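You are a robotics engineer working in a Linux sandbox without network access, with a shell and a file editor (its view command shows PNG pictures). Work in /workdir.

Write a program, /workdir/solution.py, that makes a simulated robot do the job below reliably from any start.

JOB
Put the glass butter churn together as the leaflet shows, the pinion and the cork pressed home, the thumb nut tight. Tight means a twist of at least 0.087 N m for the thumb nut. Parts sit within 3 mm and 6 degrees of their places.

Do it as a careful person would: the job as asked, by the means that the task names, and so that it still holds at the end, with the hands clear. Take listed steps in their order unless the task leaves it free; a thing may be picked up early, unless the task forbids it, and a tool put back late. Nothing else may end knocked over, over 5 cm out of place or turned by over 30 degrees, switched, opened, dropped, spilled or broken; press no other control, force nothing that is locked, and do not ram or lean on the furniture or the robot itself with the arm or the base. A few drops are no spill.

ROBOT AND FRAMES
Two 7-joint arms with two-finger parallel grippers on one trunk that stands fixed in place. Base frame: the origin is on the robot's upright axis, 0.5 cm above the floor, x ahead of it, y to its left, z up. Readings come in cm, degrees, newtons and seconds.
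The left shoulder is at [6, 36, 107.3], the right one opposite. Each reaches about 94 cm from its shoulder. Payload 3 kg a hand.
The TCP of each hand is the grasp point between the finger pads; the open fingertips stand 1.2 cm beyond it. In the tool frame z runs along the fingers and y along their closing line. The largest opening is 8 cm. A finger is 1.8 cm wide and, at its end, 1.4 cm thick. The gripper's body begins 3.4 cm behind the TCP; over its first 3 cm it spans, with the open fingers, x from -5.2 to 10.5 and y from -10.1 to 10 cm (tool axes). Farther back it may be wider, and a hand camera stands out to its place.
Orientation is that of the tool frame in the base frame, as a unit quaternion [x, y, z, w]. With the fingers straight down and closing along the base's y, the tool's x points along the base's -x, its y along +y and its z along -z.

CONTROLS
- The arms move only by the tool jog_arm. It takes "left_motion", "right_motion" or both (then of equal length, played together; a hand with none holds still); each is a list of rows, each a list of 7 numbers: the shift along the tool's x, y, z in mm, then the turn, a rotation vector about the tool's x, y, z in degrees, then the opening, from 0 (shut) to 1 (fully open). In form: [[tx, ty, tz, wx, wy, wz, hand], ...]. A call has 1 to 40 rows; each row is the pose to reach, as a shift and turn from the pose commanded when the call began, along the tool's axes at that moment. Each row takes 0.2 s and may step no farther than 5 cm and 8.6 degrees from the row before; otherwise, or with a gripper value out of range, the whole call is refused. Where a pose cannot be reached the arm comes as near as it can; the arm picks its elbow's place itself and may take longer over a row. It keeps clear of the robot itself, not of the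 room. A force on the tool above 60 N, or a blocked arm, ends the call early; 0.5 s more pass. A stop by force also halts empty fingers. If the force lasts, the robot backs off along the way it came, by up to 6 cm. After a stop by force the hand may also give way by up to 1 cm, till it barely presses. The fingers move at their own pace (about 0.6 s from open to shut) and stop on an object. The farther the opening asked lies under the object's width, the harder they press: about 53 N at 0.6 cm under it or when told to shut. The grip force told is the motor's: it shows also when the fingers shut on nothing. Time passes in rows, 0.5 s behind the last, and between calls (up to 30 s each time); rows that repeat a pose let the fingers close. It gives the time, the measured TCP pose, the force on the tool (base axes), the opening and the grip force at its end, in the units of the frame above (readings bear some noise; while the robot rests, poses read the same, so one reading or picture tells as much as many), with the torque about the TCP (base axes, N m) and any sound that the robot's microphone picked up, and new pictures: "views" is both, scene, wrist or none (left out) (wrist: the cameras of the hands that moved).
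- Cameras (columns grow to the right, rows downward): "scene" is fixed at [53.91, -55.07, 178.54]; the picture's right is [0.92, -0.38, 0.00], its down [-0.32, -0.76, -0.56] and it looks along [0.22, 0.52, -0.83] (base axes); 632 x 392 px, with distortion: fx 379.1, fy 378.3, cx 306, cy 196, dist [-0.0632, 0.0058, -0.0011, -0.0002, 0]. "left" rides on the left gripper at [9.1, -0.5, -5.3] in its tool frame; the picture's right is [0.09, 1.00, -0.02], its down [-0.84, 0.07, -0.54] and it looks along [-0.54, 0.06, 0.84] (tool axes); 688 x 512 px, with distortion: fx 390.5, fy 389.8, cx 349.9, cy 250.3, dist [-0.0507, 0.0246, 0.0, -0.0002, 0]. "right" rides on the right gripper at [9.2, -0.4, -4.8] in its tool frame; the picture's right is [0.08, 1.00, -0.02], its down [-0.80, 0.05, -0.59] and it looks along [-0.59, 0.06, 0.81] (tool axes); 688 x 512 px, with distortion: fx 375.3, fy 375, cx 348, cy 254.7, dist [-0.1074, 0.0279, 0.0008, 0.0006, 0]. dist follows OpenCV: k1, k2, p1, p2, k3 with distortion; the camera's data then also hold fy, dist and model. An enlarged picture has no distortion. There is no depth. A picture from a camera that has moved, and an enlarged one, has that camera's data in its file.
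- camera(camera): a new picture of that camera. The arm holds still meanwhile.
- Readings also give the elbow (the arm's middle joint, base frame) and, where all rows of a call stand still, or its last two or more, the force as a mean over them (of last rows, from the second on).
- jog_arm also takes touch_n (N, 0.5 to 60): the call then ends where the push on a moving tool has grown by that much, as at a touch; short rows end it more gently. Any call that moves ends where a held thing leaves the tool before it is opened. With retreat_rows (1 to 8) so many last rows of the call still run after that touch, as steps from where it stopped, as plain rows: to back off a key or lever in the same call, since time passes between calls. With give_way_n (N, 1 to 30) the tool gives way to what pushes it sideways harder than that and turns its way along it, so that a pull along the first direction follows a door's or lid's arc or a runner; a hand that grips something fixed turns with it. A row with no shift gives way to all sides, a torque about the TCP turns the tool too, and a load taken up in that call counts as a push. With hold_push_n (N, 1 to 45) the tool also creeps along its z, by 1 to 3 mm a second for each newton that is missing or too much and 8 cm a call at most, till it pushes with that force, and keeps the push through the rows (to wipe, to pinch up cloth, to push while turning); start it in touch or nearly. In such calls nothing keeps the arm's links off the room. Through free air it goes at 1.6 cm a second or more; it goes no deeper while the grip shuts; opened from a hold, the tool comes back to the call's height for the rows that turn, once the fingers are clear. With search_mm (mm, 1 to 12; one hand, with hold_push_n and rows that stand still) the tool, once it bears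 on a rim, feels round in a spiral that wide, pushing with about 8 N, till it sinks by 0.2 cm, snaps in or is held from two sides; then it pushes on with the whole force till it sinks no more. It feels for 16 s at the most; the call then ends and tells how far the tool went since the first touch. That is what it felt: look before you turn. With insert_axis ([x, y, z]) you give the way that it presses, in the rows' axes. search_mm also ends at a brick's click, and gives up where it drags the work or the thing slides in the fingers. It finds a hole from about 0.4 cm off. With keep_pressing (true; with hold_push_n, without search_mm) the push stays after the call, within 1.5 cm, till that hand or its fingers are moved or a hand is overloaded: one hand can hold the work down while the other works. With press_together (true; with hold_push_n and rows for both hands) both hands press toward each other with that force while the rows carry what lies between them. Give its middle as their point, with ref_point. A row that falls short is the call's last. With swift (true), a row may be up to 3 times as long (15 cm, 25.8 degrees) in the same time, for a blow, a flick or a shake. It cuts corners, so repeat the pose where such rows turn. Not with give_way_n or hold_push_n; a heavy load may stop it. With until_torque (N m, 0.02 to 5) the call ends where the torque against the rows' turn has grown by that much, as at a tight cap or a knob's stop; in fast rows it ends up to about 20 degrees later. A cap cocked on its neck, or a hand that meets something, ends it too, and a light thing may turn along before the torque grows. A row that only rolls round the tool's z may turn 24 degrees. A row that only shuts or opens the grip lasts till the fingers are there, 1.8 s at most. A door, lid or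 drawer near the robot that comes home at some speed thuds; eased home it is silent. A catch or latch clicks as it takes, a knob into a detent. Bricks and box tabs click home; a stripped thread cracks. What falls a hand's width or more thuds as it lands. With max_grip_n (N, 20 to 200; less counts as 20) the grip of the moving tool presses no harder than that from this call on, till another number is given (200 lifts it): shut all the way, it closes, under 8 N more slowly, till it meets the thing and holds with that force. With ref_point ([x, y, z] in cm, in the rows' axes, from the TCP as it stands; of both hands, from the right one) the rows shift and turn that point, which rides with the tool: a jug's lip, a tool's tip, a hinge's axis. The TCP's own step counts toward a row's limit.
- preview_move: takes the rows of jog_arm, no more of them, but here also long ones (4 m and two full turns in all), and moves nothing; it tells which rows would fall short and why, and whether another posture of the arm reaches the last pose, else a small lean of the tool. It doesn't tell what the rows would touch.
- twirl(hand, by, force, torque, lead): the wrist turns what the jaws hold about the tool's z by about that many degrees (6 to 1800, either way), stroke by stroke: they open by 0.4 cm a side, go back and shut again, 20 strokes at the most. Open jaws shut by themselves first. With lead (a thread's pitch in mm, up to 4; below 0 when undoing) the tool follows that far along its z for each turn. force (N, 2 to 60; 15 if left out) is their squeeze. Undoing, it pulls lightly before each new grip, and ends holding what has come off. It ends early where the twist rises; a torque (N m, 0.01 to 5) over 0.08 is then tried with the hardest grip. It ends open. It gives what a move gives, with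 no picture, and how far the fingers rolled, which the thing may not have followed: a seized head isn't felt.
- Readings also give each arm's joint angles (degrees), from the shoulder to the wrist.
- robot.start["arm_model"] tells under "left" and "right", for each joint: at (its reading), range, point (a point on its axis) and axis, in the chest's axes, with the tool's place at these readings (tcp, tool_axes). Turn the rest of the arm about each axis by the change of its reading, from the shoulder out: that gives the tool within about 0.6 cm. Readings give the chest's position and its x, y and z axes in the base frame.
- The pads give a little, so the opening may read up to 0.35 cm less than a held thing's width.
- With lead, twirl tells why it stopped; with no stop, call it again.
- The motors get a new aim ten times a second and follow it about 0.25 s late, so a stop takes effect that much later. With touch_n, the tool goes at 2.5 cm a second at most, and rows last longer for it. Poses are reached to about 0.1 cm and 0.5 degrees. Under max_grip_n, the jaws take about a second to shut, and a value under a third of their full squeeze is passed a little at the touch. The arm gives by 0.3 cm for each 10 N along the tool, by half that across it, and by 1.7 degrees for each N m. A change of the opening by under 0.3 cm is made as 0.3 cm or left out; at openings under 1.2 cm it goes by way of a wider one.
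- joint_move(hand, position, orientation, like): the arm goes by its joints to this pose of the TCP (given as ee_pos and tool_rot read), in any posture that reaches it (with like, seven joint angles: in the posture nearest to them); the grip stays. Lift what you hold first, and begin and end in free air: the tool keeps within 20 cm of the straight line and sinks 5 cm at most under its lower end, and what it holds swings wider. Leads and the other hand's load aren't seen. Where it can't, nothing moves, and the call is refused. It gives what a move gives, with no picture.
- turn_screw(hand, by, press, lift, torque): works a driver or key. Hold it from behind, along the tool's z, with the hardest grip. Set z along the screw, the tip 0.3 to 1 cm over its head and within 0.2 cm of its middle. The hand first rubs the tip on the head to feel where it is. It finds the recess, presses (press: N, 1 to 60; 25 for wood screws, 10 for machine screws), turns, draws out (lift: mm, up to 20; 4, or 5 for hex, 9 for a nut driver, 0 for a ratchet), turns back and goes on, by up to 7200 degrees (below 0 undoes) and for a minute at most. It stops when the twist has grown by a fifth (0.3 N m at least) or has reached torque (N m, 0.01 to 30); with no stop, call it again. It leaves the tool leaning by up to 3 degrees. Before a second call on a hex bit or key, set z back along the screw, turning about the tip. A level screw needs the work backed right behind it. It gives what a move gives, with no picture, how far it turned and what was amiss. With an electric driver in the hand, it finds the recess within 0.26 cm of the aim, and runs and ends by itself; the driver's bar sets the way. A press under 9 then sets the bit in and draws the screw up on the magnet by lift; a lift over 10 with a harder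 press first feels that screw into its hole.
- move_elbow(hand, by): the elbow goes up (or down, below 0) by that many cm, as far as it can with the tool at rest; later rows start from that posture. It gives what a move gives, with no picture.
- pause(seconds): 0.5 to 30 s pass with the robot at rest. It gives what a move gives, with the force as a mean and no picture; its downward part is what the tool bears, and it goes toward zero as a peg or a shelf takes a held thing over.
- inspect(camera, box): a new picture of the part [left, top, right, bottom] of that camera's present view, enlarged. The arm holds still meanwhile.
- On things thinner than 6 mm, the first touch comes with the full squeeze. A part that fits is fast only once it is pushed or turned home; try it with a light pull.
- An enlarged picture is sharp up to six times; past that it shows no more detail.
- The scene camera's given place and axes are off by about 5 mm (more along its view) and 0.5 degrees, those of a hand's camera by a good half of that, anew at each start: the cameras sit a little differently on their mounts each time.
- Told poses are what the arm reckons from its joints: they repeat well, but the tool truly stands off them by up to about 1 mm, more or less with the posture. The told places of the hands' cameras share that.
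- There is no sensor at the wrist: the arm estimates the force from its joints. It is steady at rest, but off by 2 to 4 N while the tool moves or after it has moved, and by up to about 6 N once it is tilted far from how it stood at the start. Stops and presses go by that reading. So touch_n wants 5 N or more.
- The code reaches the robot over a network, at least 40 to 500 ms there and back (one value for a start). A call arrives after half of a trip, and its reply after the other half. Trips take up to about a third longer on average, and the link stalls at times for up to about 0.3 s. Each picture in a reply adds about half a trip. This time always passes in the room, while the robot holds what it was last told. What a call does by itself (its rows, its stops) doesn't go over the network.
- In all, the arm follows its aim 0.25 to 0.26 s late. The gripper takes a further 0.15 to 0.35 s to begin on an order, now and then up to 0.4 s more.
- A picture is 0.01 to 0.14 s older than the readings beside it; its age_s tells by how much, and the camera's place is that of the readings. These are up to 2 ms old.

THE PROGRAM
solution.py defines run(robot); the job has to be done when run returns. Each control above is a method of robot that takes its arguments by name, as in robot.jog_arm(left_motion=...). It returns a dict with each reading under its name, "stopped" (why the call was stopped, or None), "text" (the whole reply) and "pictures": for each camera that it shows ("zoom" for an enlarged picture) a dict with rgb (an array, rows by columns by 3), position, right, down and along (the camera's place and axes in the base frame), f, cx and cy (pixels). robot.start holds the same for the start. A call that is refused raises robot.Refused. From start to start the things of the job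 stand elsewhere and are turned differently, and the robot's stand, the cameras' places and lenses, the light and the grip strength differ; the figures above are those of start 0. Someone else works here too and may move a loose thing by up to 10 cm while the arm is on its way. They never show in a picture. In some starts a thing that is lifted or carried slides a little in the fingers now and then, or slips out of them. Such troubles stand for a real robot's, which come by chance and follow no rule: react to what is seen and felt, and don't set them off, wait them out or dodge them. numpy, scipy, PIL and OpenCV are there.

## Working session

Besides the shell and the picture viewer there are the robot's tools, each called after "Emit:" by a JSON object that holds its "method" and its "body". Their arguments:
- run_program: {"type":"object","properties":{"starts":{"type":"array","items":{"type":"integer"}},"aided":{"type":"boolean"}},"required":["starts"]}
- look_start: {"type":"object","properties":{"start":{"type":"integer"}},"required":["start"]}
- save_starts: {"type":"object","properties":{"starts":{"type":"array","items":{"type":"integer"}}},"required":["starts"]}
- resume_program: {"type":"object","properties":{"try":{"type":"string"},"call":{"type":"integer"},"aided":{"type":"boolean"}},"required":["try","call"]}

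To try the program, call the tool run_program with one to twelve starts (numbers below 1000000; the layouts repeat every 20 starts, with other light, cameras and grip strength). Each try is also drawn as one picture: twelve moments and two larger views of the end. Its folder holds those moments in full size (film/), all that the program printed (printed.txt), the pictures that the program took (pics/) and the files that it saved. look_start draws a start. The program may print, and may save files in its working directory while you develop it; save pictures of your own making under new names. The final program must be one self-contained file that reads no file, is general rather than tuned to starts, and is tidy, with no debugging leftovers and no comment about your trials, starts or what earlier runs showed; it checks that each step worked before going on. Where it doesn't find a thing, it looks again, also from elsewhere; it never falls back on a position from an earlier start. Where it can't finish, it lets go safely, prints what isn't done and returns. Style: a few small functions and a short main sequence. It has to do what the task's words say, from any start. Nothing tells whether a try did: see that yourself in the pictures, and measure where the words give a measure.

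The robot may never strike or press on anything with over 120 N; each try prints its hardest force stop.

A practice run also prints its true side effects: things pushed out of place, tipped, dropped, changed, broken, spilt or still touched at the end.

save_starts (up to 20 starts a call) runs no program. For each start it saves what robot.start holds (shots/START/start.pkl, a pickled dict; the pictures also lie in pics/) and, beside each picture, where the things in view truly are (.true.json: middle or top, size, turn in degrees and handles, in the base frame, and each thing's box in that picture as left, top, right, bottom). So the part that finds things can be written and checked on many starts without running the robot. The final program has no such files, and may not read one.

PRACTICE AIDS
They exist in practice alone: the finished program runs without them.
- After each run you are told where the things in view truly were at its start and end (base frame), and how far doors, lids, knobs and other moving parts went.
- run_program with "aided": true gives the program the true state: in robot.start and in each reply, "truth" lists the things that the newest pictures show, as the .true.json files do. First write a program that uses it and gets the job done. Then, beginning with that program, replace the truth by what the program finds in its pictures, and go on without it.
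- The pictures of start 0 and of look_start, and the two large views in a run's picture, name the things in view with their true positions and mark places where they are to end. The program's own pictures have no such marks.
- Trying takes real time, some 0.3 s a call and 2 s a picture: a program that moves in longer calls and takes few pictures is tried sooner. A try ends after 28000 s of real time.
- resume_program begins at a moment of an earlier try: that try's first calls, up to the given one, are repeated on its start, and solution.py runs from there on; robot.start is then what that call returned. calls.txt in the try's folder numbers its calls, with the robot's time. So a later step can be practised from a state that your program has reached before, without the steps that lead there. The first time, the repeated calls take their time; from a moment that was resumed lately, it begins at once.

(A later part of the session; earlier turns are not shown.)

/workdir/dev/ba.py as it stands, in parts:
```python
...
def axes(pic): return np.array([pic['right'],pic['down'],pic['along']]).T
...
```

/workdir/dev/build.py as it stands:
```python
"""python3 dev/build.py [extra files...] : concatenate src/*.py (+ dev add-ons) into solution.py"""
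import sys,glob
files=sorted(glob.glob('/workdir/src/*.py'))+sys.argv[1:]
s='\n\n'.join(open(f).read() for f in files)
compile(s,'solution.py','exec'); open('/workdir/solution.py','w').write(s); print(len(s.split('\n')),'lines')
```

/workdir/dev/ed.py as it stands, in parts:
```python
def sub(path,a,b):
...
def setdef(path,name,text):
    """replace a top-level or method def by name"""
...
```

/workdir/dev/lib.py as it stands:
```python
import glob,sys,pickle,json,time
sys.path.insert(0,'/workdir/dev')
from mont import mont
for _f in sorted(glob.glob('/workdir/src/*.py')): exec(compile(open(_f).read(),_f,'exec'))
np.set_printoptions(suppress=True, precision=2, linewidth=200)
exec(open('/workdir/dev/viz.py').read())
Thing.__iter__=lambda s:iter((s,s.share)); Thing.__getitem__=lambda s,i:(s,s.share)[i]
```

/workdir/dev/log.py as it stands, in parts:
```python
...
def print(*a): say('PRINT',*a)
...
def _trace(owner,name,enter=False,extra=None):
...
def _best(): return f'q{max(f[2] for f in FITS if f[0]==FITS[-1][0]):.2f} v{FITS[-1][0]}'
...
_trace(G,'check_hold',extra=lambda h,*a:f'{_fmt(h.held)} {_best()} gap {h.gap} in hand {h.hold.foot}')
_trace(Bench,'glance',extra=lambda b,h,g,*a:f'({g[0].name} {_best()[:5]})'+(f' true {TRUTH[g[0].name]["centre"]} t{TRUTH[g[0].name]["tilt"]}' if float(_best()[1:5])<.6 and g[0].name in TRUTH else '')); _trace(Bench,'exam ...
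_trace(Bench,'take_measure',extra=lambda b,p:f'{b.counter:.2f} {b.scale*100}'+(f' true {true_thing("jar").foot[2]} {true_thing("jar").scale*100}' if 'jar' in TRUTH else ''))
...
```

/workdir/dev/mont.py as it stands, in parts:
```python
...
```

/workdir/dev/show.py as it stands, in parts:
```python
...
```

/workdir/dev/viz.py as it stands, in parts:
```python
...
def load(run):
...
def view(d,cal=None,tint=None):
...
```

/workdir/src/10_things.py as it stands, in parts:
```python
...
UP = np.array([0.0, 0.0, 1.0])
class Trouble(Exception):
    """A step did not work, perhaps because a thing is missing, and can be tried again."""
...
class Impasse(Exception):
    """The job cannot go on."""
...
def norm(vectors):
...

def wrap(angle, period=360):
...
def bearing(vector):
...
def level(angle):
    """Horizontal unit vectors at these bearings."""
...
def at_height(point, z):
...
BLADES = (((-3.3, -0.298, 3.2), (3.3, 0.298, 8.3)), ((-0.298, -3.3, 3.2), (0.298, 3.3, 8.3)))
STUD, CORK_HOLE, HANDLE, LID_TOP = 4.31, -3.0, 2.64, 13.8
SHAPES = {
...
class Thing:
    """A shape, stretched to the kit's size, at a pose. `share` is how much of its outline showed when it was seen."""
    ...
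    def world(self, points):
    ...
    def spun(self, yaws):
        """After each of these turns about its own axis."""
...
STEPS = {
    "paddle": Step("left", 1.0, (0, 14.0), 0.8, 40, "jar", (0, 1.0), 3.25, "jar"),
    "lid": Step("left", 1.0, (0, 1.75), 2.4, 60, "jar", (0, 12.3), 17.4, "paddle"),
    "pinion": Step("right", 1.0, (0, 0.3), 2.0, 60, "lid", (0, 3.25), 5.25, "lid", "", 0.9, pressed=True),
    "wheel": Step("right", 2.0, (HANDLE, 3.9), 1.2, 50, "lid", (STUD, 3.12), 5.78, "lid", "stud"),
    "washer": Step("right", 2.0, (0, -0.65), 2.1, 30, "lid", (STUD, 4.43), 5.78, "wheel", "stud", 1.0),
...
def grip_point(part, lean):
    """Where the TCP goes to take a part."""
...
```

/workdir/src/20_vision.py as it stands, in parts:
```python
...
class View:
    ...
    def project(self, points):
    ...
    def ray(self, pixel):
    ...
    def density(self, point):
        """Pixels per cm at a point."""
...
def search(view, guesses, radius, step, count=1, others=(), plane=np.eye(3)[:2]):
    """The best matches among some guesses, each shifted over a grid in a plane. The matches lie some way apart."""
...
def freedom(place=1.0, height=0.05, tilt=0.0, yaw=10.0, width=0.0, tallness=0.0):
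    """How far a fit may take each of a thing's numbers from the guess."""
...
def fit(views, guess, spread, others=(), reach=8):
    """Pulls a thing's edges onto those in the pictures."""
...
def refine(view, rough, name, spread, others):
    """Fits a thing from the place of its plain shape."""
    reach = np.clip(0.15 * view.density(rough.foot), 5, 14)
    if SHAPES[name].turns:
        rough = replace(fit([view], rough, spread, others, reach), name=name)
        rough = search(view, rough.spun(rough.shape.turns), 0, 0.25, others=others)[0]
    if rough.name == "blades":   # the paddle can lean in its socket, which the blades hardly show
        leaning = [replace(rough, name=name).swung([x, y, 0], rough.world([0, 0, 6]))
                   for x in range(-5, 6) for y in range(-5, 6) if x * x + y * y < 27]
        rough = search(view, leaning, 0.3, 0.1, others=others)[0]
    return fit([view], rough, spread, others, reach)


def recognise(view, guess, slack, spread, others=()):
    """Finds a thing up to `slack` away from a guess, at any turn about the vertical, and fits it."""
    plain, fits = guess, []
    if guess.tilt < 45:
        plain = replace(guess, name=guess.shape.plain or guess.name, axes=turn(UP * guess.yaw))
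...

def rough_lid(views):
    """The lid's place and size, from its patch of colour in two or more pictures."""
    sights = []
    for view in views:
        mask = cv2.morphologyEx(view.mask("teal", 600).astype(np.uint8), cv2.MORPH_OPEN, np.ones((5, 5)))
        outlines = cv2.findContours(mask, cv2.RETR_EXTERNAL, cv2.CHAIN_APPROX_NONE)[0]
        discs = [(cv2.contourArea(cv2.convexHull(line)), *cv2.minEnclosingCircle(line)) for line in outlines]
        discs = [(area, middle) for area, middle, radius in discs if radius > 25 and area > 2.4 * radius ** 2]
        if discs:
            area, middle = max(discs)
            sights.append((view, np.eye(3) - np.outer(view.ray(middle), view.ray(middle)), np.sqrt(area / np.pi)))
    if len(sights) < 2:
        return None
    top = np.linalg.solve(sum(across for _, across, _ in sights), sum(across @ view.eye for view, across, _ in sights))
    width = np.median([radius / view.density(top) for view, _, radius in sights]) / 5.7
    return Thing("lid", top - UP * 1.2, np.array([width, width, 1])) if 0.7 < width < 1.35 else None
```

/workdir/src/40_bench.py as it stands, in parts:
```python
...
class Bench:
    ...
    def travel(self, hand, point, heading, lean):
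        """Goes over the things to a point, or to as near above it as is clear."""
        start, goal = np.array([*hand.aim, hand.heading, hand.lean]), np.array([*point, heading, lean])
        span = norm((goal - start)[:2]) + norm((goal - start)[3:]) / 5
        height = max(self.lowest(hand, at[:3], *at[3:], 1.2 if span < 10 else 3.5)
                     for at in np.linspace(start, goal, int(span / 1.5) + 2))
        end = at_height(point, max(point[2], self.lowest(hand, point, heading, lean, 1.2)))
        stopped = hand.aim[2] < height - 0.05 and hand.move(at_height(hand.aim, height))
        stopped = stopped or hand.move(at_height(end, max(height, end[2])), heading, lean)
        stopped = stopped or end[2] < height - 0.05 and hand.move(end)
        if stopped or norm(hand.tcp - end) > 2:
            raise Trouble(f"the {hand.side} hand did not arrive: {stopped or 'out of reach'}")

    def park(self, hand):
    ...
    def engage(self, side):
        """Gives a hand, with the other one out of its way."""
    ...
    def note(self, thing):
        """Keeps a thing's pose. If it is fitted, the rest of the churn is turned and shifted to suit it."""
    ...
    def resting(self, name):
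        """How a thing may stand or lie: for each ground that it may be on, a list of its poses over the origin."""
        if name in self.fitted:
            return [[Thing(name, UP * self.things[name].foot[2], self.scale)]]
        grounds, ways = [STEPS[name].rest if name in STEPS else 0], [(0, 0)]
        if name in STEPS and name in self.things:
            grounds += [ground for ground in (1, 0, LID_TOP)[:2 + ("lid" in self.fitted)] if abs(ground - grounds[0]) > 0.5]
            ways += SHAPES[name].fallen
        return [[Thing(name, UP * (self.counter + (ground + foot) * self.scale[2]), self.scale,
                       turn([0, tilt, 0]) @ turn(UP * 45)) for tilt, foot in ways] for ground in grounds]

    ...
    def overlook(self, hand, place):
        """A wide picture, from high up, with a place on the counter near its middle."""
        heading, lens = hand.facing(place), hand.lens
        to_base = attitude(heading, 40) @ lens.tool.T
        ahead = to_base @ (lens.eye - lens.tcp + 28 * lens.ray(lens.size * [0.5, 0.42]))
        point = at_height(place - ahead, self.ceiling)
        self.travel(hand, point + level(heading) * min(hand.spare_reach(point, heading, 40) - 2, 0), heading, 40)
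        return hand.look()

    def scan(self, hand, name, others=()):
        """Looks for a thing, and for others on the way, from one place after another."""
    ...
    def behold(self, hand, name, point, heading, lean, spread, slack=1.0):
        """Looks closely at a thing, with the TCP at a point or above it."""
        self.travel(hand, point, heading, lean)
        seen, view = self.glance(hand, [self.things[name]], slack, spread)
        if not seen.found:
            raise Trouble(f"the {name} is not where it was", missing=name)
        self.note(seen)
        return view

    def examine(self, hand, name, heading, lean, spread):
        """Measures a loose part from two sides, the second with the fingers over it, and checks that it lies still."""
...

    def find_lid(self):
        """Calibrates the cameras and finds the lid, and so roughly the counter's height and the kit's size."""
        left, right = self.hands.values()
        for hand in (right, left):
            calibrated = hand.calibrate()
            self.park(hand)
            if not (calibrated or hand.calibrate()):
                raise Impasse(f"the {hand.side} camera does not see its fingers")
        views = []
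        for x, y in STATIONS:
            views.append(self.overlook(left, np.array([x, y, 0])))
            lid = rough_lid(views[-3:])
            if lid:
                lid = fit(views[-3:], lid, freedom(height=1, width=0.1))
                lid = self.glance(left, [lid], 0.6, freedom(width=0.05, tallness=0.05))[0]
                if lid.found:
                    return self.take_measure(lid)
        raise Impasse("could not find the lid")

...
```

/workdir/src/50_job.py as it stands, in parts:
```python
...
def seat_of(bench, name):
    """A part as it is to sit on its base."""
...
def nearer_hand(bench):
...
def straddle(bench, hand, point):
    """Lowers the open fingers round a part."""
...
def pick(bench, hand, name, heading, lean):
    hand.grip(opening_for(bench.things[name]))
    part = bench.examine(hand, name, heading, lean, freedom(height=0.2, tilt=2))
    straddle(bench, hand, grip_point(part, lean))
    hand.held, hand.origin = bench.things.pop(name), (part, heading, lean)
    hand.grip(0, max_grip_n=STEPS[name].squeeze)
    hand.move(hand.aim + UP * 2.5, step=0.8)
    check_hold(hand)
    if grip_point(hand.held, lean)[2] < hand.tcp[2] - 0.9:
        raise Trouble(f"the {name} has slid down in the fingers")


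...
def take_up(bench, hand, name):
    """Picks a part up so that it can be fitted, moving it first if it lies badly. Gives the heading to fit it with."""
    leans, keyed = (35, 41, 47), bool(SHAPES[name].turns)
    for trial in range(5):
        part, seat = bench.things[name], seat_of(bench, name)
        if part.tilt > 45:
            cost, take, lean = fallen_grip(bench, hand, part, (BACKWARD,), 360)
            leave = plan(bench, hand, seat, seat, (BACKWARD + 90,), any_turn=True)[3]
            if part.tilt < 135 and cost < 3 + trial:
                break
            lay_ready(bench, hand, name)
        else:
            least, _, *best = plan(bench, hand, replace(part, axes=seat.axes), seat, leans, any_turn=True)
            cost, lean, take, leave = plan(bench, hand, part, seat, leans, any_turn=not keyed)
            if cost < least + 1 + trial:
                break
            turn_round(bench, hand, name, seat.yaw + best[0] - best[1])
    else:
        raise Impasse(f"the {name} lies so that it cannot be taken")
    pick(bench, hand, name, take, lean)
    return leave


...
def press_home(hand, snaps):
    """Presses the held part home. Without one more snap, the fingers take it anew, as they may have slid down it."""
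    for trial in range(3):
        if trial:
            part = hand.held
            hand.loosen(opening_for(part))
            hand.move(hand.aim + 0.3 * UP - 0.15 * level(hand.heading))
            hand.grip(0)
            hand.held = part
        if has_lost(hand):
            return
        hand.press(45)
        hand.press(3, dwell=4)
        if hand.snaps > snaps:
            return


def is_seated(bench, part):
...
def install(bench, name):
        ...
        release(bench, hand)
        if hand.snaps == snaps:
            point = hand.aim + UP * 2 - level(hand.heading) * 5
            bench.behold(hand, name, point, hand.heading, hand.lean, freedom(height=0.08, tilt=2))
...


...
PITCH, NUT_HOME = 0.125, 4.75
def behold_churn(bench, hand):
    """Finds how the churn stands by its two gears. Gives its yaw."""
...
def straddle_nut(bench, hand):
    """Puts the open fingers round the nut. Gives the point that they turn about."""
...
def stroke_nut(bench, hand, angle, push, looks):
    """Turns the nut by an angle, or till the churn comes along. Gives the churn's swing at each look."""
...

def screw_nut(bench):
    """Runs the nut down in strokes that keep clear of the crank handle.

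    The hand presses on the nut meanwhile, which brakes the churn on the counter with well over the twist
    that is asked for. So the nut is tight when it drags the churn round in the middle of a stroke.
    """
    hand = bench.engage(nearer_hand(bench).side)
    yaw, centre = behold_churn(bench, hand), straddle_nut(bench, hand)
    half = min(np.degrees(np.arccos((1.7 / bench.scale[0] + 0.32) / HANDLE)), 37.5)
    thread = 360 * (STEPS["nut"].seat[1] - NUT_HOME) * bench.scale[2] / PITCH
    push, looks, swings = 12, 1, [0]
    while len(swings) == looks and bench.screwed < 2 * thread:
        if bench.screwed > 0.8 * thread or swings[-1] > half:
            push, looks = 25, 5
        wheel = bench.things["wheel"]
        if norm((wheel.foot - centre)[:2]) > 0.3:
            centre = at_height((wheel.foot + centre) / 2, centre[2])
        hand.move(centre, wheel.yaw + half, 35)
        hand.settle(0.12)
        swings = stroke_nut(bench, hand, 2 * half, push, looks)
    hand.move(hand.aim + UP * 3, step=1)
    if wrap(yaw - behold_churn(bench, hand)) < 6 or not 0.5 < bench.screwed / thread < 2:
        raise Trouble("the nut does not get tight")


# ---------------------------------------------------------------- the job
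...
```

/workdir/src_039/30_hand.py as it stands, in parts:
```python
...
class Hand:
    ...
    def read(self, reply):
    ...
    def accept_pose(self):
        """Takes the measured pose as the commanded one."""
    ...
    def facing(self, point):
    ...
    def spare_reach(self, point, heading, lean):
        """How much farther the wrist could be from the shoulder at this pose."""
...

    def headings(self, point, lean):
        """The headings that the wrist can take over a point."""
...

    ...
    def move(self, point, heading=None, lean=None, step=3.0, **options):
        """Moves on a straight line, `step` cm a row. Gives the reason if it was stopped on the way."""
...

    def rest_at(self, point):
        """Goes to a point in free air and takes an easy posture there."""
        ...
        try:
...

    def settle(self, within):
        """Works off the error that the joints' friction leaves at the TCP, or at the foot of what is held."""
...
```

View /workdir/runs/040_start105/film.png

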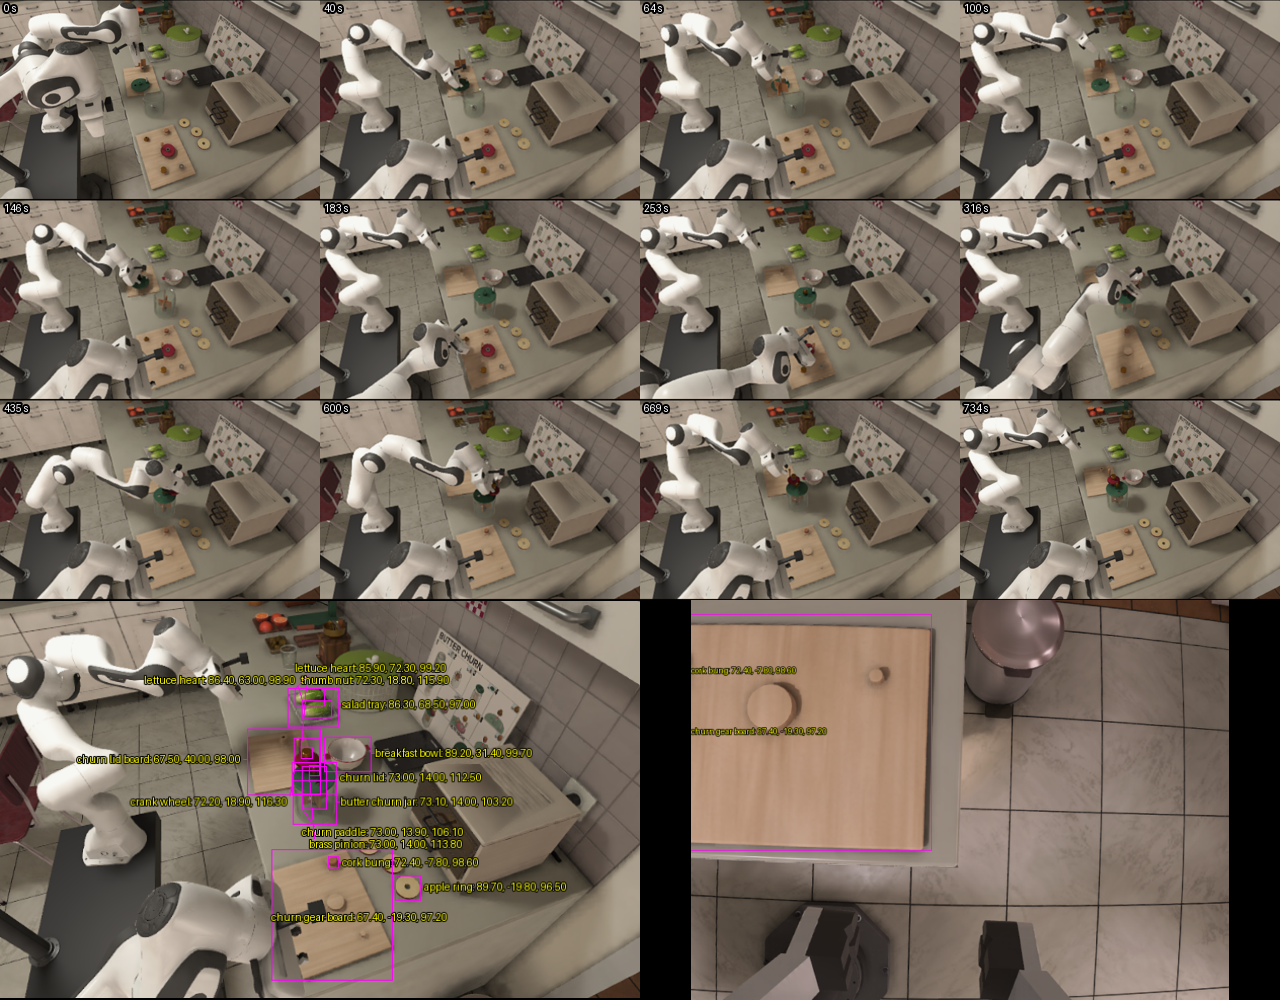

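```bash
cd /workdir && awk '$1>=44 && $1<=203' runs/040_start92/log.txt | grep -v "rest_at\|settle\|is_seated" | tr -s ' ' | cut -c1-140 | sed 's/true \[.*//' | head -60
```

```text
 48 #48 check_hold paddle[69.2 36.27 97.66] y125 t0.6 ERR[ 0. -0.13 0.06] y0 t0 q0.90 v[23] gap 0.78 in hand [-8.63 0.06 12.35]
 48 #48 > thread_on paddle -29.91
 51 #50 jog set() row 4 (left hand): the held thing left the tool heard: thud [ 66.23 25.4 123.84] f [0.4, -1.5, 0.6] gap 0.0
 51 #50 PRINT trouble: the left hand did not arrive: stopped in row 4 (left hand): the held thing left the tool; 
 51 #50 > recover 
 58 #56 > scan paddle
 61 #59 glance paddle[64.78 29.48 97.88] y3 t90.3 ERR[ 0.47 -0.36 -1.46] t90 v25 (paddle q0.71)
 61 #60 glance paddle[65.27 18.25 98.18] y-175 t89.7 ERR[-0.13 4.47 -1.08] t90 v26 (paddle q0.72)
 61 #61 glance paddle[62.68 13.48 97.68] y-179 t88.4 ERR[-2.4 -0.28 -1.4 ] t90 v27 (paddle q0.39) 
 61 #62 glance paddle[64.27 29.49 97.1 ] y6 t90.7 ERR[ 0.36 -0.32 -2.29] t90 v28 (paddle q0.74)
 61 #63 glance paddle[62.86 22. 94.1 ] y95 t5.6 ERR[-1.84 0.2 -0.1 ] y-89 t90 v29 (paddle q0.46) 
 61 #64 glance paddle[65.45 18.26 96.59] y-175 t89.9 ERR[ 0.07 4.49 -2.7 ] t90 v30 (paddle q0.57) 
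 61 #64 > install paddle
 61 #64 fallen_grip 99 0 0 
 61 #64 plan 0.00 65 -29.91 -29.91 
 61 #64 > lay_ready paddle
 61 #64 fallen_grip 8.39 95.62 0 
 61 #64 > pick paddle 95.62 0
 86 #68 glance paddle[64.1 28.74 97.19] y2 t88.2 ERR[-0.05 -1.1 -1.86] t90 v31 (paddle q0.87)
 89 #71 glance paddle[63.2 29.29 97.03] y6 t88.5 ERR[-0.41 -0.49 -2.05] t90 v32 (paddle q0.82)
 89 #71 PRINT trouble: the paddle does not lie still
 89 #71 > recover 
 94 #74 > install paddle
 94 #74 fallen_grip 99 0 0 
 94 #74 plan 0.00 65 -29.91 -29.91 
 94 #74 > lay_ready paddle
 94 #74 fallen_grip 6.97 97.74 0 
 94 #74 > pick paddle 97.74 0
 100 #78 glance paddle[63.92 29.62 97.33] y-2 t82.7 ERR[-0.1 -0.14 -0.94] t90 v33 (paddle q0.87)
 103 #81 glance paddle[64.12 29.48 97.78] y0 t85.0 ERR[ 0.04 -0.32 -0.82] t90 v34 (paddle q0.85)
 103 #81 examine paddle[64.16 29.54 97.99] y1 t86.0 ERR[ 0.05 -0.28 -0.75] t90 
 111 #88 check_hold paddle[ 63.14 29.48 100.81] y5 t86.7 ERR[-0.05 -0.28 -0.63] t90 q0.88 v[35] gap 0.7 in hand [14.89 -0.12 0.7 ]
 111 #88 > put_down paddle[71.86 20.55 98.07] y1 t86.0 ERR[ 8.16 -9.26 -3.27] t90 -13.21 0
 125 #94 jog {'touch_n'} row 31 (left hand): touch [57.27 23.83 97.53] f [0.2, 1.8, -1.6] gap 0.73
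 125 #94 lower -0.29 
 131 #99 > scan paddle
 135 #102 glance paddle[58.46 17.03 97.77] y114 t90.0 ERR[ 4.13 1.49 -1.53] t96 v37 (paddle q0.66)
 135 #103 glance paddle[68.75 21.67 97.78] y-66 t89.9 ERR[-0.28 -0.46 -1.51] t96 v38 (paddle q0.74)
 135 #104 glance paddle[58.48 17. 97.74] y114 t89.8 ERR[ 4.13 1.49 -1.53] t96 v39 (paddle q0.64)
 135 #105 glance paddle[58.51 16.99 97.11] y110 t85.8 ERR[ 4.14 1.46 -1.6 ] t96 v40 (paddle q0.65)
 135 #106 glance paddle[58.57 16.7 96.86] y117 t89.1 ERR[ 4.01 1.63 -2.32] t96 v41 (paddle q0.61)
 135 #107 glance paddle[69.04 22. 96.41] y-64 t89.5 ERR[ 0.16 -0.44 -2.82] t96 v42 (paddle q0.65)
 135 #107 fallen_grip -0.56 204.43 -25 
 135 #107 plan 0.00 65 -29.91 -29.91 
 135 #107 > pick paddle 204.43 -25
 162 #111 glance paddle[68.66 21.8 97.72] y-67 t88.2 ERR[-0.33 -0.4 -1.34] t96 v43 (paddle q0.50) 
 162 #111 PRINT trouble: the paddle is not where it was
 162 #111 > recover paddle
 171 #114 > scan paddle
 174 #117 glance paddle[68.87 21.85 97.8 ] y-63 t89.6 ERR[ 0.02 -0.65 -1.44] t96 v45 (paddle q0.68)
 174 #118 glance paddle[58.71 16.96 97.79] y117 t89.2 ERR[ 4.14 1.9 -1.41] t96 v46 (paddle q0.60)
 174 #119 glance paddle[69.85 19.36 97.66] y-74 t89.8 ERR[ 0.39 -1.62 -1.62] t96 v47 (paddle q0.50) 
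 174 #120 glance paddle[69.16 21.88 96.78] y-63 t89.6 ERR[ 0.31 -0.63 -2.46] t96 v48 (paddle q0.63)
 174 #121 glance paddle[58.61 16.82 96.39] y114 t88.9 ERR[ 4.22 1.41 -2.76] t96 v49 (paddle q0.62)
 174 #122 glance paddle[61.2 16.44 94.05] y111 t5.7 ERR[-0.5 -2.36 0.65] y-11 t96 v50 (paddle q0.46) 
 174 #122 > install paddle
 174 #122 fallen_grip -0.56 207.27 -25 
 174 #122 plan 0.00 65 -29.91 -29.91 
 174 #122 > pick paddle 207.27 -25
 202 #126 glance paddle[69.14 22.62 97.83] y-64 t89.4 ERR[ 0.24 0.2 -1.38] t96 v51 (paddle q0.48) 
```

```bash
cd /workdir && cat dev/resume.py; python3 dev/show.py 040_start92 24r 25 38 43; awk '$1>=690 && $1<=725' runs/040_start102/log.txt | tr -s ' ' | cut -c1-150 | head -12
```

```text
"""resume.py RUN STEP [count]: builds solution.py to go on from the start of STEP of that run; prints the call number"""
import sys,subprocess
st=[l for l in open(f'/workdir/runs/{sys.argv[1]}/states.txt') if l.startswith(f"('{sys.argv[2]}'")][0]
open('/tmp/state.py','w').write(f'STATE={st}STEPCOUNT={(sys.argv[3:] or [99])[0]}\n')
subprocess.run('python3 dev/build.py dev/rec.py dev/log.py /tmp/state.py'.split()+sys.argv[4:]); print('call',eval(st)[1])
 693 #524 check_hold cork[ 75.06 -17.03 99.65] y42 t0.4 ERR[0.06 0.07 0.05] y-151 t0 q0.83 v[135] gap 2.36 in hand [-1.41 -0.02 2.06]
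 693 #524 > thread_on cork -0.76
 698 #528 glance pinion[ 70.96 -1.99 112.81] y91 t0.0 ERR[ 0.16 -0.09 -0.29] y60 t0 v136 (pinion q0.56) true [70.8, -1.9, 114.2] t0
 698 #528 PRINT trouble: the pinion is not where it was
 698 #528 > recover pinion
 698 #528 > put_down cork[ 75.04 -17.17 97.26] y45 t0.3 ERR[ 11.74 -15.77 -15.44] y-107 t0 40.19 35
 703 #532 settle 0.07 1
 707 #533 jog {'touch_n'} row 14 (right hand): touch [ 75.02 -17.17 99.74] f [-1.0, -0.9, -1.4] gap 2.36
 707 #533 lower -0.02 
 713 #538 rest_at [ 57.01 -35.95 120.88] [-106.3, 56.7, 125.7, 132.8, -66.1, 62.0, -136.7] None
 713 #538 > scan pinion
 717 #541 glance pinion[ 70.84 -1.91 113.28] y1 t0.0 ERR[ 0.04 -0.01 0.18] y-30 t0 v138 (pinion q0.94)
```

View /tmp/a.png

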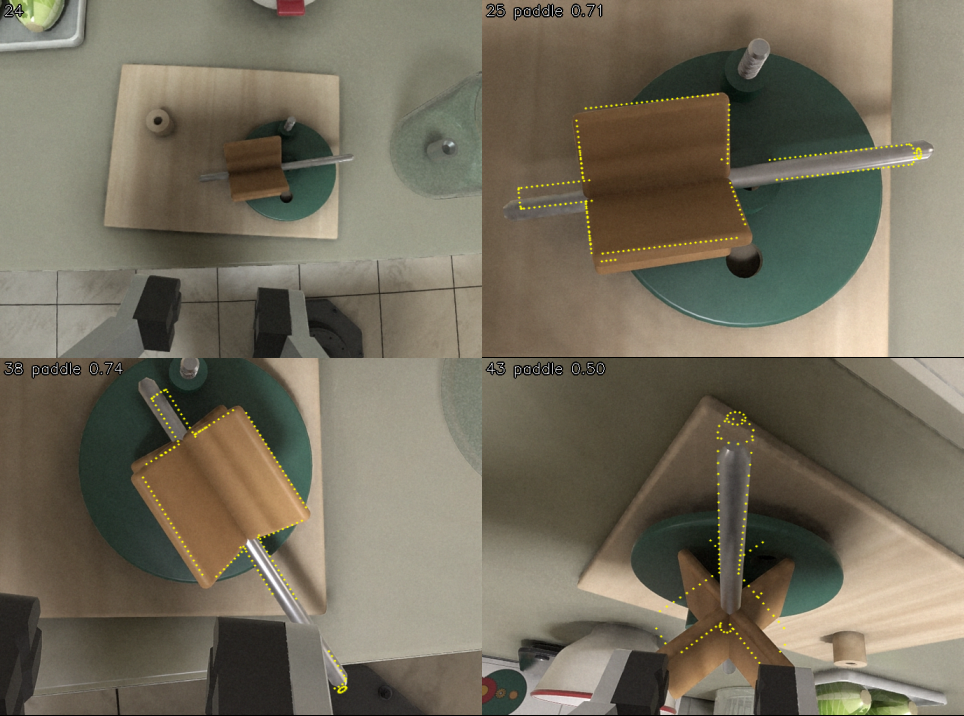

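```bash
cd /workdir && python3 - <<'E'
exec(open('dev/ed.py').read())
sub('v','''        rough = search(view, leaning, 0.3, 0.1, others=others)[0]
''','''        rough = search(view, leaning, 0.3, 0.1, others=others)[0]
    elif rough.name == "paddle":   # fallen, it may lie on something and be rolled on its blades
        way = (view.eye - rough.middle) / norm(view.eye - rough.middle)
        lying = [replace(rolled, foot=rolled.foot + way * nearer)
                 for rolled in rough.spun(range(0, 90, 6)) for nearer in np.arange(-1.5, 2.1, 0.5)]
        spread = np.maximum(spread, freedom(height=0.5, tilt=4))
        rough = fit([view], search(view, lying, 0.6, 0.15, others=others)[0], spread, others, 2.5 * reach)
''')
E
cat > dev/lying_test.py <<'E'
exec(open('/workdir/dev/lib.py').read())
ims=[]
for run in sys.argv[1:]:
    R=load(run); G=pickle.load(open(f'/workdir/runs/{run}/recog.pkl','rb')); n=0
    for i,g,slack,spread,others,r,q in G:
        g=Thing(**g); T=R[i]['T']
        if g.name!='paddle' or g.tilt<45 or n>16: continue
        n+=1; c=np.array(T['paddle']['centre']); v=view(R[i]); t0=time.time()
        t=recognise(v,g,slack,spread,[Thing(**o) for o in others]); r=Thing(**r)
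        print(run[4:],i,f'{q:.2f}',r.world(UP*8.2)-c,f'-> {t.share:.2f}',t.world(UP*8.2)-c,round(t.tilt),T['paddle']['tilt'],round(time.time()-t0,1))
E
python3 dev/lying_test.py 040_start92 039_start91
```

```text
start92 25 0.71 [ 0.47 -0.36 -1.46] -> 0.89 [ 0.19 -0.34 -0.81] 90 90 1.2
start92 26 0.72 [-0.13  4.47 -1.08] -> 0.72 [-0.37  4.45  0.35] 90 90 1.9
start92 27 0.39 [-2.4  -0.28 -1.4 ] -> 0.52 [-2.2  -0.96 -2.15] 93 90 2.0
start92 28 0.74 [ 0.36 -0.32 -2.29] -> 0.85 [ 0.26 -0.33 -1.29] 90 90 1.8
start92 29 0.45 [-2.22  0.38 -2.7 ] -> 0.55 [-2.16 -1.11 -1.99] 86 90 1.8
start92 30 0.57 [ 0.07  4.49 -2.7 ] -> 0.74 [-0.19  4.46 -0.83] 90 90 2.0
start92 31 0.87 [-0.05 -1.1  -1.86] -> 0.88 [-0.08 -0.88 -1.85] 85 90 1.2
start92 32 0.82 [-0.41 -0.49 -2.05] -> 0.85 [-0.03 -0.12 -0.58] 90 90 1.1
start92 33 0.87 [-0.1  -0.14 -0.94] -> 0.88 [-0.1  -0.12 -0.68] 85 90 1.2
start92 34 0.85 [ 0.04 -0.32 -0.82] -> 0.80 [ 0.05 -0.21 -0.88] 84 90 2.0
start92 37 0.66 [ 4.13  1.49 -1.53] -> 0.68 [4.27 1.99 0.62] 89 96 1.9
start92 38 0.74 [-0.28 -0.46 -1.51] -> 0.82 [-0.01 -0.17  0.39] 93 96 1.8
start92 39 0.64 [ 4.13  1.49 -1.53] -> 0.68 [4.27 2.   0.57] 89 96 1.9
start92 40 0.65 [ 4.14  1.46 -1.6 ] -> 0.70 [ 4.11  1.63 -1.18] 93 96 1.9
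start92 41 0.61 [ 4.01  1.63 -2.32] -> 0.66 [ 4.11  1.64 -0.95] 92 96 1.7
start92 42 0.65 [ 0.16 -0.44 -2.82] -> 0.78 [-0.1  -0.03  0.44] 91 96 1.7
start92 43 0.50 [-0.33 -0.4  -1.34] -> 0.55 [-0.09 -0.22 -1.03] 86 96 1.7
start91 31 0.82 [-0.1  -0.05  0.43] -> 0.86 [-0.09 -0.11  0.27] 92 90 1.3
start91 32 0.62 [ 0.05 -5.31  0.49] -> 0.66 [ 0.06 -5.34  0.44] 88 90 2.1
start91 33 0.42 [ 3.5  -3.95  1.09] -> 0.47 [ 3.69 -3.82  0.27] 92 90 2.0
start91 34 0.87 [-0.1  -0.1   0.25] -> 0.87 [-0.1  -0.12  0.28] 92 90 1.3
start91 35 0.65 [0.04 0.11 0.21] -> 0.76 [ 0.03 -0.    0.05] 90 90 1.6
start91 36 0.77 [0.03 0.16 0.11] -> 0.83 [0.03 0.06 0.04] 90 90 1.7
start91 40 0.77 [0.21 0.05 0.86] -> 0.73 [-0.21 -0.19  0.66] 85 90 1.7
start91 41 0.56 [4.51 2.4  0.98] -> 0.63 [ 4.43  2.29 -0.46] 91 90 1.8
start91 42 0.71 [4.34 2.33 0.41] -> 0.76 [ 4.27  2.25 -0.71] 92 90 1.9
start91 43 0.76 [-0.08  0.05  0.34] -> 0.81 [-0.21 -0.03  0.1 ] 88 90 1.7
start91 44 0.58 [4.54 2.44 0.28] -> 0.64 [4.45 2.43 0.12] 92 90 1.8
start91 45 0.72 [4.55 2.43 0.31] -> 0.72 [ 4.28  2.19 -1.49] 96 90 1.9
start91 46 0.39 [-0.6  -0.14  0.78] -> 0.44 [ 0.44  0.04 -0.05] 95 90 1.8
start91 48 0.81 [-0.24 -0.04  0.5 ] -> 0.82 [-0.17 -0.12 -1.1 ] 91 90 1.7
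start91 49 0.60 [4.4  2.36 0.66] -> 0.69 [ 4.49  2.27 -1.31] 89 90 1.8
start91 50 0.68 [4.41 2.34 0.46] -> 0.72 [ 4.45  2.32 -0.54] 89 90 1.9
start91 51 0.80 [-0.23 -0.05  0.27] -> 0.84 [-0.2  -0.05 -1.12] 91 90 1.8
```

```bash
cd /workdir && python3 - <<'E'
exec(open('dev/ed.py').read())
# triangulation helper
sub('v','''def rough_lid(views):''','''def crossing(views, pixels):
    """The point that shows at these pixels in these pictures."""
    across = [np.eye(3) - np.outer(view.ray(pixel), view.ray(pixel)) for view, pixel in zip(views, pixels)]
    return np.linalg.solve(sum(across), sum(plane @ view.eye for plane, view in zip(across, views)))


def rough_lid(views):''')
sub('v','''            area, middle = max(discs)
            sights.append((view, np.eye(3) - np.outer(view.ray(middle), view.ray(middle)), np.sqrt(area / np.pi)))
''','''            sights.append((view, *max(discs)))
''')
sub('v','''    top = np.linalg.solve(sum(across for _, across, _ in sights), sum(across @ view.eye for view, across, _ in sights))
    width = np.median([radius / view.density(top) for view, _, radius in sights]) / 5.7
''','''    views, areas, middles = zip(*sights)
    top = crossing(views, middles)
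    width = np.median([np.sqrt(area / np.pi) / view.density(top) for view, area in zip(views, areas)]) / 5.7
''')
sub('b','''    def find_lid(self):''','''    def examine_fallen(self, hand, name):
        """Measures a fallen part from above on either side, as it may lie at any height."""
        part, views, pixels = self.things[name], [], []
        heading = hand.facing(part.middle)
        for side in (-90, 90):
            point = part.middle + level(bearing(part.axes[:, 2]) + side) * 4 - level(heading) * 8 + UP * 12
            views.append(self.behold(hand, name, point, heading, 35, freedom(height=0.3, tilt=3)))
            pixels.append(views[-1].project(self.things[name].middle))
        part = self.things[name]
        part = replace(part, foot=part.foot + crossing(views, pixels) - part.middle)
        self.note(fit(views, part, freedom(height=0.5, tilt=4), reach=14))
        if not self.things[name].found:
            raise Trouble(f"the {name} does not lie still", missing=name)

    def find_lid(self):''')
sub('b','''            grounds += [ground for ground in (1, 0, LID_TOP)[:2 + ("lid" in self.fitted)] if abs(ground - grounds[0]) > 0.5]
''','''            lid_top = 1.5 + (STEPS["lid"].seat[1] if "lid" in self.fitted else STEPS["lid"].rest)
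            grounds += [ground for ground in (BOARD, 0, lid_top) if abs(ground - grounds[0]) > 0.5]
''')
sub('t','STUD, CORK_HOLE, HANDLE, LID_TOP = 4.31, -3.0, 2.64, 13.8','STUD, CORK_HOLE, HANDLE, BOARD = 4.31, -3.0, 2.64, 1.0')
sub('j','''    part = bench.examine(hand, name, heading, lean, freedom(height=0.2, tilt=2))
    straddle(''','''    part = bench.things[name]
    if part.tilt < 45:
        part = bench.examine(hand, name, heading, lean, freedom(height=0.2, tilt=2))
    else:
        bench.travel(hand, grip_point(part, lean) + UP * 2, heading, lean)
    straddle(''')
sub('j','''        part, seat = bench.things[name], seat_of(bench, name)
        if part.tilt > 45:
''','''        part, seat = bench.things[name], seat_of(bench, name)
        if part.tilt > 45:
            part = bench.examine_fallen(hand, name)
''')
sub('b','''            raise Trouble(f"the {name} does not lie still", missing=name)
''','''            raise Trouble(f"the {name} does not lie still", missing=name)
        return self.things[name]
''')
# reach
sub('h','''    def headings(self''','''    def within_reach(self, point, heading, lean, margin=0.5):
        """The point, or one at its height that is as much nearer to the shoulder as the arm needs."""
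        for _ in range(3):
            point = point + level(self.facing(point)) * min(self.spare_reach(point, heading, lean) - margin, 0)
        return point

    def headings(self''')
sub('b','''        point = at_height(place - ahead, self.ceiling)
        self.travel(hand, point + level(heading) * min(hand.spare_reach(point, heading, 40) - 2, 0), heading, 40)
''','''        self.travel(hand, hand.within_reach(at_height(place - ahead, self.ceiling), heading, 40, 2), heading, 40)
''')
sub('b','''        stopped = hand.aim[2] < height - 0.05 and hand.move(at_height(hand.aim, height))
        stopped = stopped or hand.move(at_height(end, max(height, end[2])), heading, lean)
        stopped = stopped or end[2] < height - 0.05 and hand.move(end)
        if stopped or norm(hand.tcp - end) > 2:
            raise Trouble(f"the {hand.side} hand did not arrive: {stopped or 'out of reach'}")
''','''        if hand.aim[2] < height - 0.05:
            hand.go(hand.within_reach(at_height(hand.aim, height), hand.heading, hand.lean, 0))
        if end[2] < height - 0.05:
            hand.go(hand.within_reach(at_height(end, height), heading, lean, 0), heading, lean)
        hand.go(end, heading, lean)
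''')
sub('h','''    def rest_at(self''','''    def go(self, point, heading=None, lean=None):
        """Moves through free air, and checks that it has arrived."""
        stopped = self.move(point, heading, lean)
        if stopped or norm(self.tcp - point) > 2:
            raise Trouble(f"the {self.side} hand did not arrive: {stopped or 'out of reach'}")

    def rest_at(self''')
sub('j','''        if hand.snaps == snaps:
            point''','''        if hand.snaps > snaps:
            bench.things[name].foot = seat_of(bench, name).foot
        else:
            point''')
sub('j','''def screw_nut(bench):''','''def stroke_headings(bench, hand, centre):
    """The first and last heading of a stroke that keeps clear of the crank handle and within the arm's reach."""
    half = min(np.degrees(np.arccos((1.7 / bench.scale[0] + 0.32) / HANDLE)), 37.5)
    headings = [heading for heading in bench.things["wheel"].yaw + np.linspace(half, -half, 16)
                if hand.spare_reach(centre, heading, 35) > 0.5]
    if len(headings) < 7:
        raise Impasse("the nut is out of reach")
    return headings[0], headings[-1]


def screw_nut(bench):''')
setdef('j','screw_nut','''
def screw_nut(bench):
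    """Runs the nut down in strokes.

    The hand presses on the nut meanwhile, which brakes the churn on the counter with well over the twist
    that is asked for. So the nut is tight when it drags the churn round in the middle of a stroke.
    """
    hand = bench.engage(nearer_hand(bench).side)
    yaw, centre = behold_churn(bench, hand), straddle_nut(bench, hand)
    thread = 360 * (STEPS["nut"].seat[1] - NUT_HOME) * bench.scale[2] / PITCH
    push, looks, swings = 12, 1, [0]
    while len(swings) == looks and bench.screwed < 2 * thread:
        wheel = bench.things["wheel"]
        if norm((wheel.foot - centre)[:2]) > 0.3:
            centre = at_height((wheel.foot + centre) / 2, centre[2])
        first, last = stroke_headings(bench, hand, centre)
        if bench.screwed > 0.8 * thread or swings[-1] > (first - last) / 2:
            push, looks = 25, int((first - last) / 15) + 1
        hand.move(centre, first, 35)
        hand.settle(0.12)
        swings = stroke_nut(bench, hand, first - last, push, looks)
    hand.move(hand.aim + UP * 3, step=1)
    if wrap(yaw - behold_churn(bench, hand)) < 6 or not 0.5 < bench.screwed / thread < 2:
        raise Trouble("the nut does not get tight")
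''')
sub('j','int((first - last) / 15) + 1','int((first - last) / 15.5) + 1')
E
python3 - <<'E'
exec(open('/workdir/dev/lib.py').read())
h=object.__new__(Hand); h.shoulder=np.array([6,36,107.3]); h.outward=1
for p,hd in (([80.7,7.6,116.5],46),([80.7,7.6,116.5],52),([80.7,7.6,116.5],47),([80.7,7.6,116.5],10),([72.4,18.9,116.4],165)): print(p,hd,h.spare_reach(np.array(p),hd,35),h.within_reach(np.array(p)+UP*8,hd,35,0))
print(h.spare_reach(np.array([85.75,28.17,96.38]),112,0))
E
grep -h "stretched" runs/0[34]*/log.txt | wc -l; grep -l "stretched" runs/0[34]*/log.txt; grep -H stretched runs/03[368]*/log.txt runs/040*/log.txt | grep -v start105 | tr -s ' ' | cut -c1-140 | head -20
```

```text
[80.7, 7.6, 116.5] 46 0.2170833016521243 [ 77.7    8.74 124.5 ]
[80.7, 7.6, 116.5] 52 -1.0156770312233192 [ 76.41   9.23 124.5 ]
[80.7, 7.6, 116.5] 47 0.015728371939289332 [ 77.49   8.82 124.5 ]
[80.7, 7.6, 116.5] 10 5.875983630963361 [ 80.7   7.6 124.5]
[72.4, 18.9, 116.4] 165 -7.662115752114602 [ 59.96  22.1  124.4 ]
-0.10077017137217581
51
runs/038_start95/log.txt
runs/039_start91/log.txt
runs/039_start93/log.txt
runs/039_start94/log.txt
runs/040_start105/log.txt
runs/038_start95/log.txt: 793 #568 jog set() None row 16 (row 16: the arm is stretched; short by 0.2 cm and 8.0 degrees) [ 71.6 14.55 115.37
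runs/038_start95/log.txt: 795 #569 jog set() None : row 1 (row 1: the arm is stretched; short by 1.2 cm and 0.0 degrees) [ 71.51 14.7 116.44
runs/038_start95/log.txt: 816 #578 jog set() None row 15 (row 15: the arm is stretched; short by 0.4 cm and 4.0 degrees) [ 70.4 15.1 122.13]
runs/038_start95/log.txt: 854 #601 jog set() None row 19 (row 19: the arm is stretched; short by 0.2 cm and 7.0 degrees) [ 71.26 14.29 115.2
runs/038_start95/log.txt: 856 #602 jog set() None : row 1 (row 1: the arm is stretched; short by 1.9 cm and 0.0 degrees) [ 71.23 14.4 115.58
runs/038_start95/log.txt: 876 #611 jog set() None row 17 (row 17: the arm is stretched; short by 0.4 cm and 7.0 degrees) [ 69.79 16.86 121.9
runs/038_start95/log.txt: 882 #617 jog set() None : row 2 (row 2: the arm is stretched; short by 0.0 cm and 5.0 degrees) [ 70.69 16.68 115.5
runs/038_start95/log.txt: 883 #618 jog set() None : row 1 (row 1: the arm is stretched; short by 2.0 cm and 0.0 degrees) [ 70.64 16.84 115.7
runs/038_start95/log.txt: 904 #628 jog set() None row 17 (row 17: the arm is stretched; short by 0.4 cm and 7.0 degrees) [ 69.63 17.03 122.0
runs/038_start95/log.txt: 909 #633 jog set() None : row 2 (row 2: the arm is stretched; short by 0.1 cm and 5.0 degrees) [ 70.69 16.73 115.4
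runs/038_start95/log.txt: 910 #634 jog set() None : row 1 (row 1: the arm is stretched; short by 2.0 cm and 0.0 degrees) [ 70.54 16.8 115.71
runs/038_start95/log.txt: 926 #644 jog set() None row 17 (row 17: the arm is stretched; short by 0.5 cm and 6.0 degrees) [ 69.49 17.07 121.9
```

```bash
cd /workdir && python3 - <<'E'
exec(open('dev/ed.py').read())
sub('b','hand.heading, hand.lean, 0))','hand.heading, hand.lean))')
sub('b','at_height(end, height), heading, lean, 0)','at_height(end, height), heading, lean)')
sub('j','hand.spare_reach(centre, heading, 35) > 0.5]','hand.spare_reach(centre, heading, 35) > 1]')
sub('b','''        self.travel(hand, point, heading, lean)
        seen, view''','''        self.travel(hand, hand.within_reach(point, heading, lean), heading, lean)
        seen, view''')
sub('dev/log.py',"_trace(Bench,'examine');","_trace(Bench,'examine'); _trace(Bench,'examine_fallen',extra=lambda *a:_best());")
E
cat > dev/after_drop.py <<'E'
# dev only: resume at a call where both hands are parked after a drop
_perform2=perform; FIRST=[1]
def perform(bench,name):
    if FIRST:
        FIRST.pop()
        for h in bench.hands.values():
            h.read(h.robot.start); h.heading=0; h.accept_pose(); h.opening=h.gap
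        h=bench.working=bench.hands[STEPS[name].side]
        bench.scan(h,name)
    return _perform2(bench,name)
E
python3 dev/resume.py 040_start92 paddle 2 dev/after_drop.py
```

```text
1535 lines
call 36
```

Emit:
{"method": "resume_program", "body": {"try": "040_start92", "call": 56, "aided": true}}

```text
start 92: the program ran to its end; ended at 304 s after 134 calls; force stops 0; side effects: none; picture: runs/041_start92/film.png
truly, at the start (base frame, cm): butter churn jar middle [66.1, 1.3, 100.5], turned -69.0 degrees; churn paddle middle [69.2, 36.4, 103.1], turned 125.0 degrees; churn lid middle [64.9, 20.4, 97.9], turned -4.0 degrees; crank wheel middle [70.9, -26.6, 99.2], turned 47.0 degrees; steel washer middle [75.5, -35.2, 96.2], turned 2.0 degrees; cork bung middle [74.9, -16.1, 96.3], turned 2.0 degrees; brass pinion middle [66.9, -15.7, 95.9], turned 75.0 degrees; thumb nut middle [65.9, -37.4, 95.9], turned 106.0 degrees; churn lid board middle [68.3, 27.0, 95.7], turned -97.0 degrees; breakfast bowl middle [90.2, 18.5, 97.9], turned -2.0 degrees; churn gear board middle [70.2, -26.3, 95.0], turned -88.0 degrees
truly, at the end (base frame, cm): butter churn jar middle [66.0, 1.3, 100.5], turned -69.0 degrees; churn paddle middle [66.0, 1.2, 103.1], turned -159.0 degrees; churn lid middle [65.9, 1.1, 108.9], turned -2.0 degrees; crank wheel middle [70.9, -26.6, 99.2], turned 47.0 degrees; steel washer middle [75.5, -35.2, 96.2], turned 2.0 degrees; cork bung middle [74.9, -16.1, 96.3], turned 2.0 degrees; brass pinion middle [66.9, -15.7, 95.9], turned 75.0 degrees; thumb nut middle [65.9, -37.4, 95.9], turned 106.0 degrees; churn gear board middle [70.2, -26.3, 95.0], turned -88.0 degrees; churn lid board middle [68.3, 27.0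, 95.7], turned -97.0 degrees; apple ring middle [86.3, -31.0, 94.4], turned -2.0 degrees; lettuce heart middle [90.1, 49.4, 97.0], turned 0.0 degrees; apple ring middle [86.1, -23.2, 94.4], turned 178.0 degrees; lettuce heart middle [90.3, 58.1, 97.2], turned -3.0 degrees; salad tray middle [90.5, 54.7, 94.9], turned -92.0 degrees; apple ring middle [85.8, -15.4, 94.4], turned -2.0 degrees
truly, parts that move: linen unit top drawer slides from 0 (shut) to 620 (open) mm: 0 at the start, 0 to 0 on the way, 0 at the end; kitchen scale tare button slides from 0 (shut) to 2 (open) mm: -0 at the start, -0 to -0 on the way, -0 at the end; larder cupboard drawer slides from 0 (shut) to 620 (open) mm: 0 at the start, 0 to 0 on the way, 0 at the end
```

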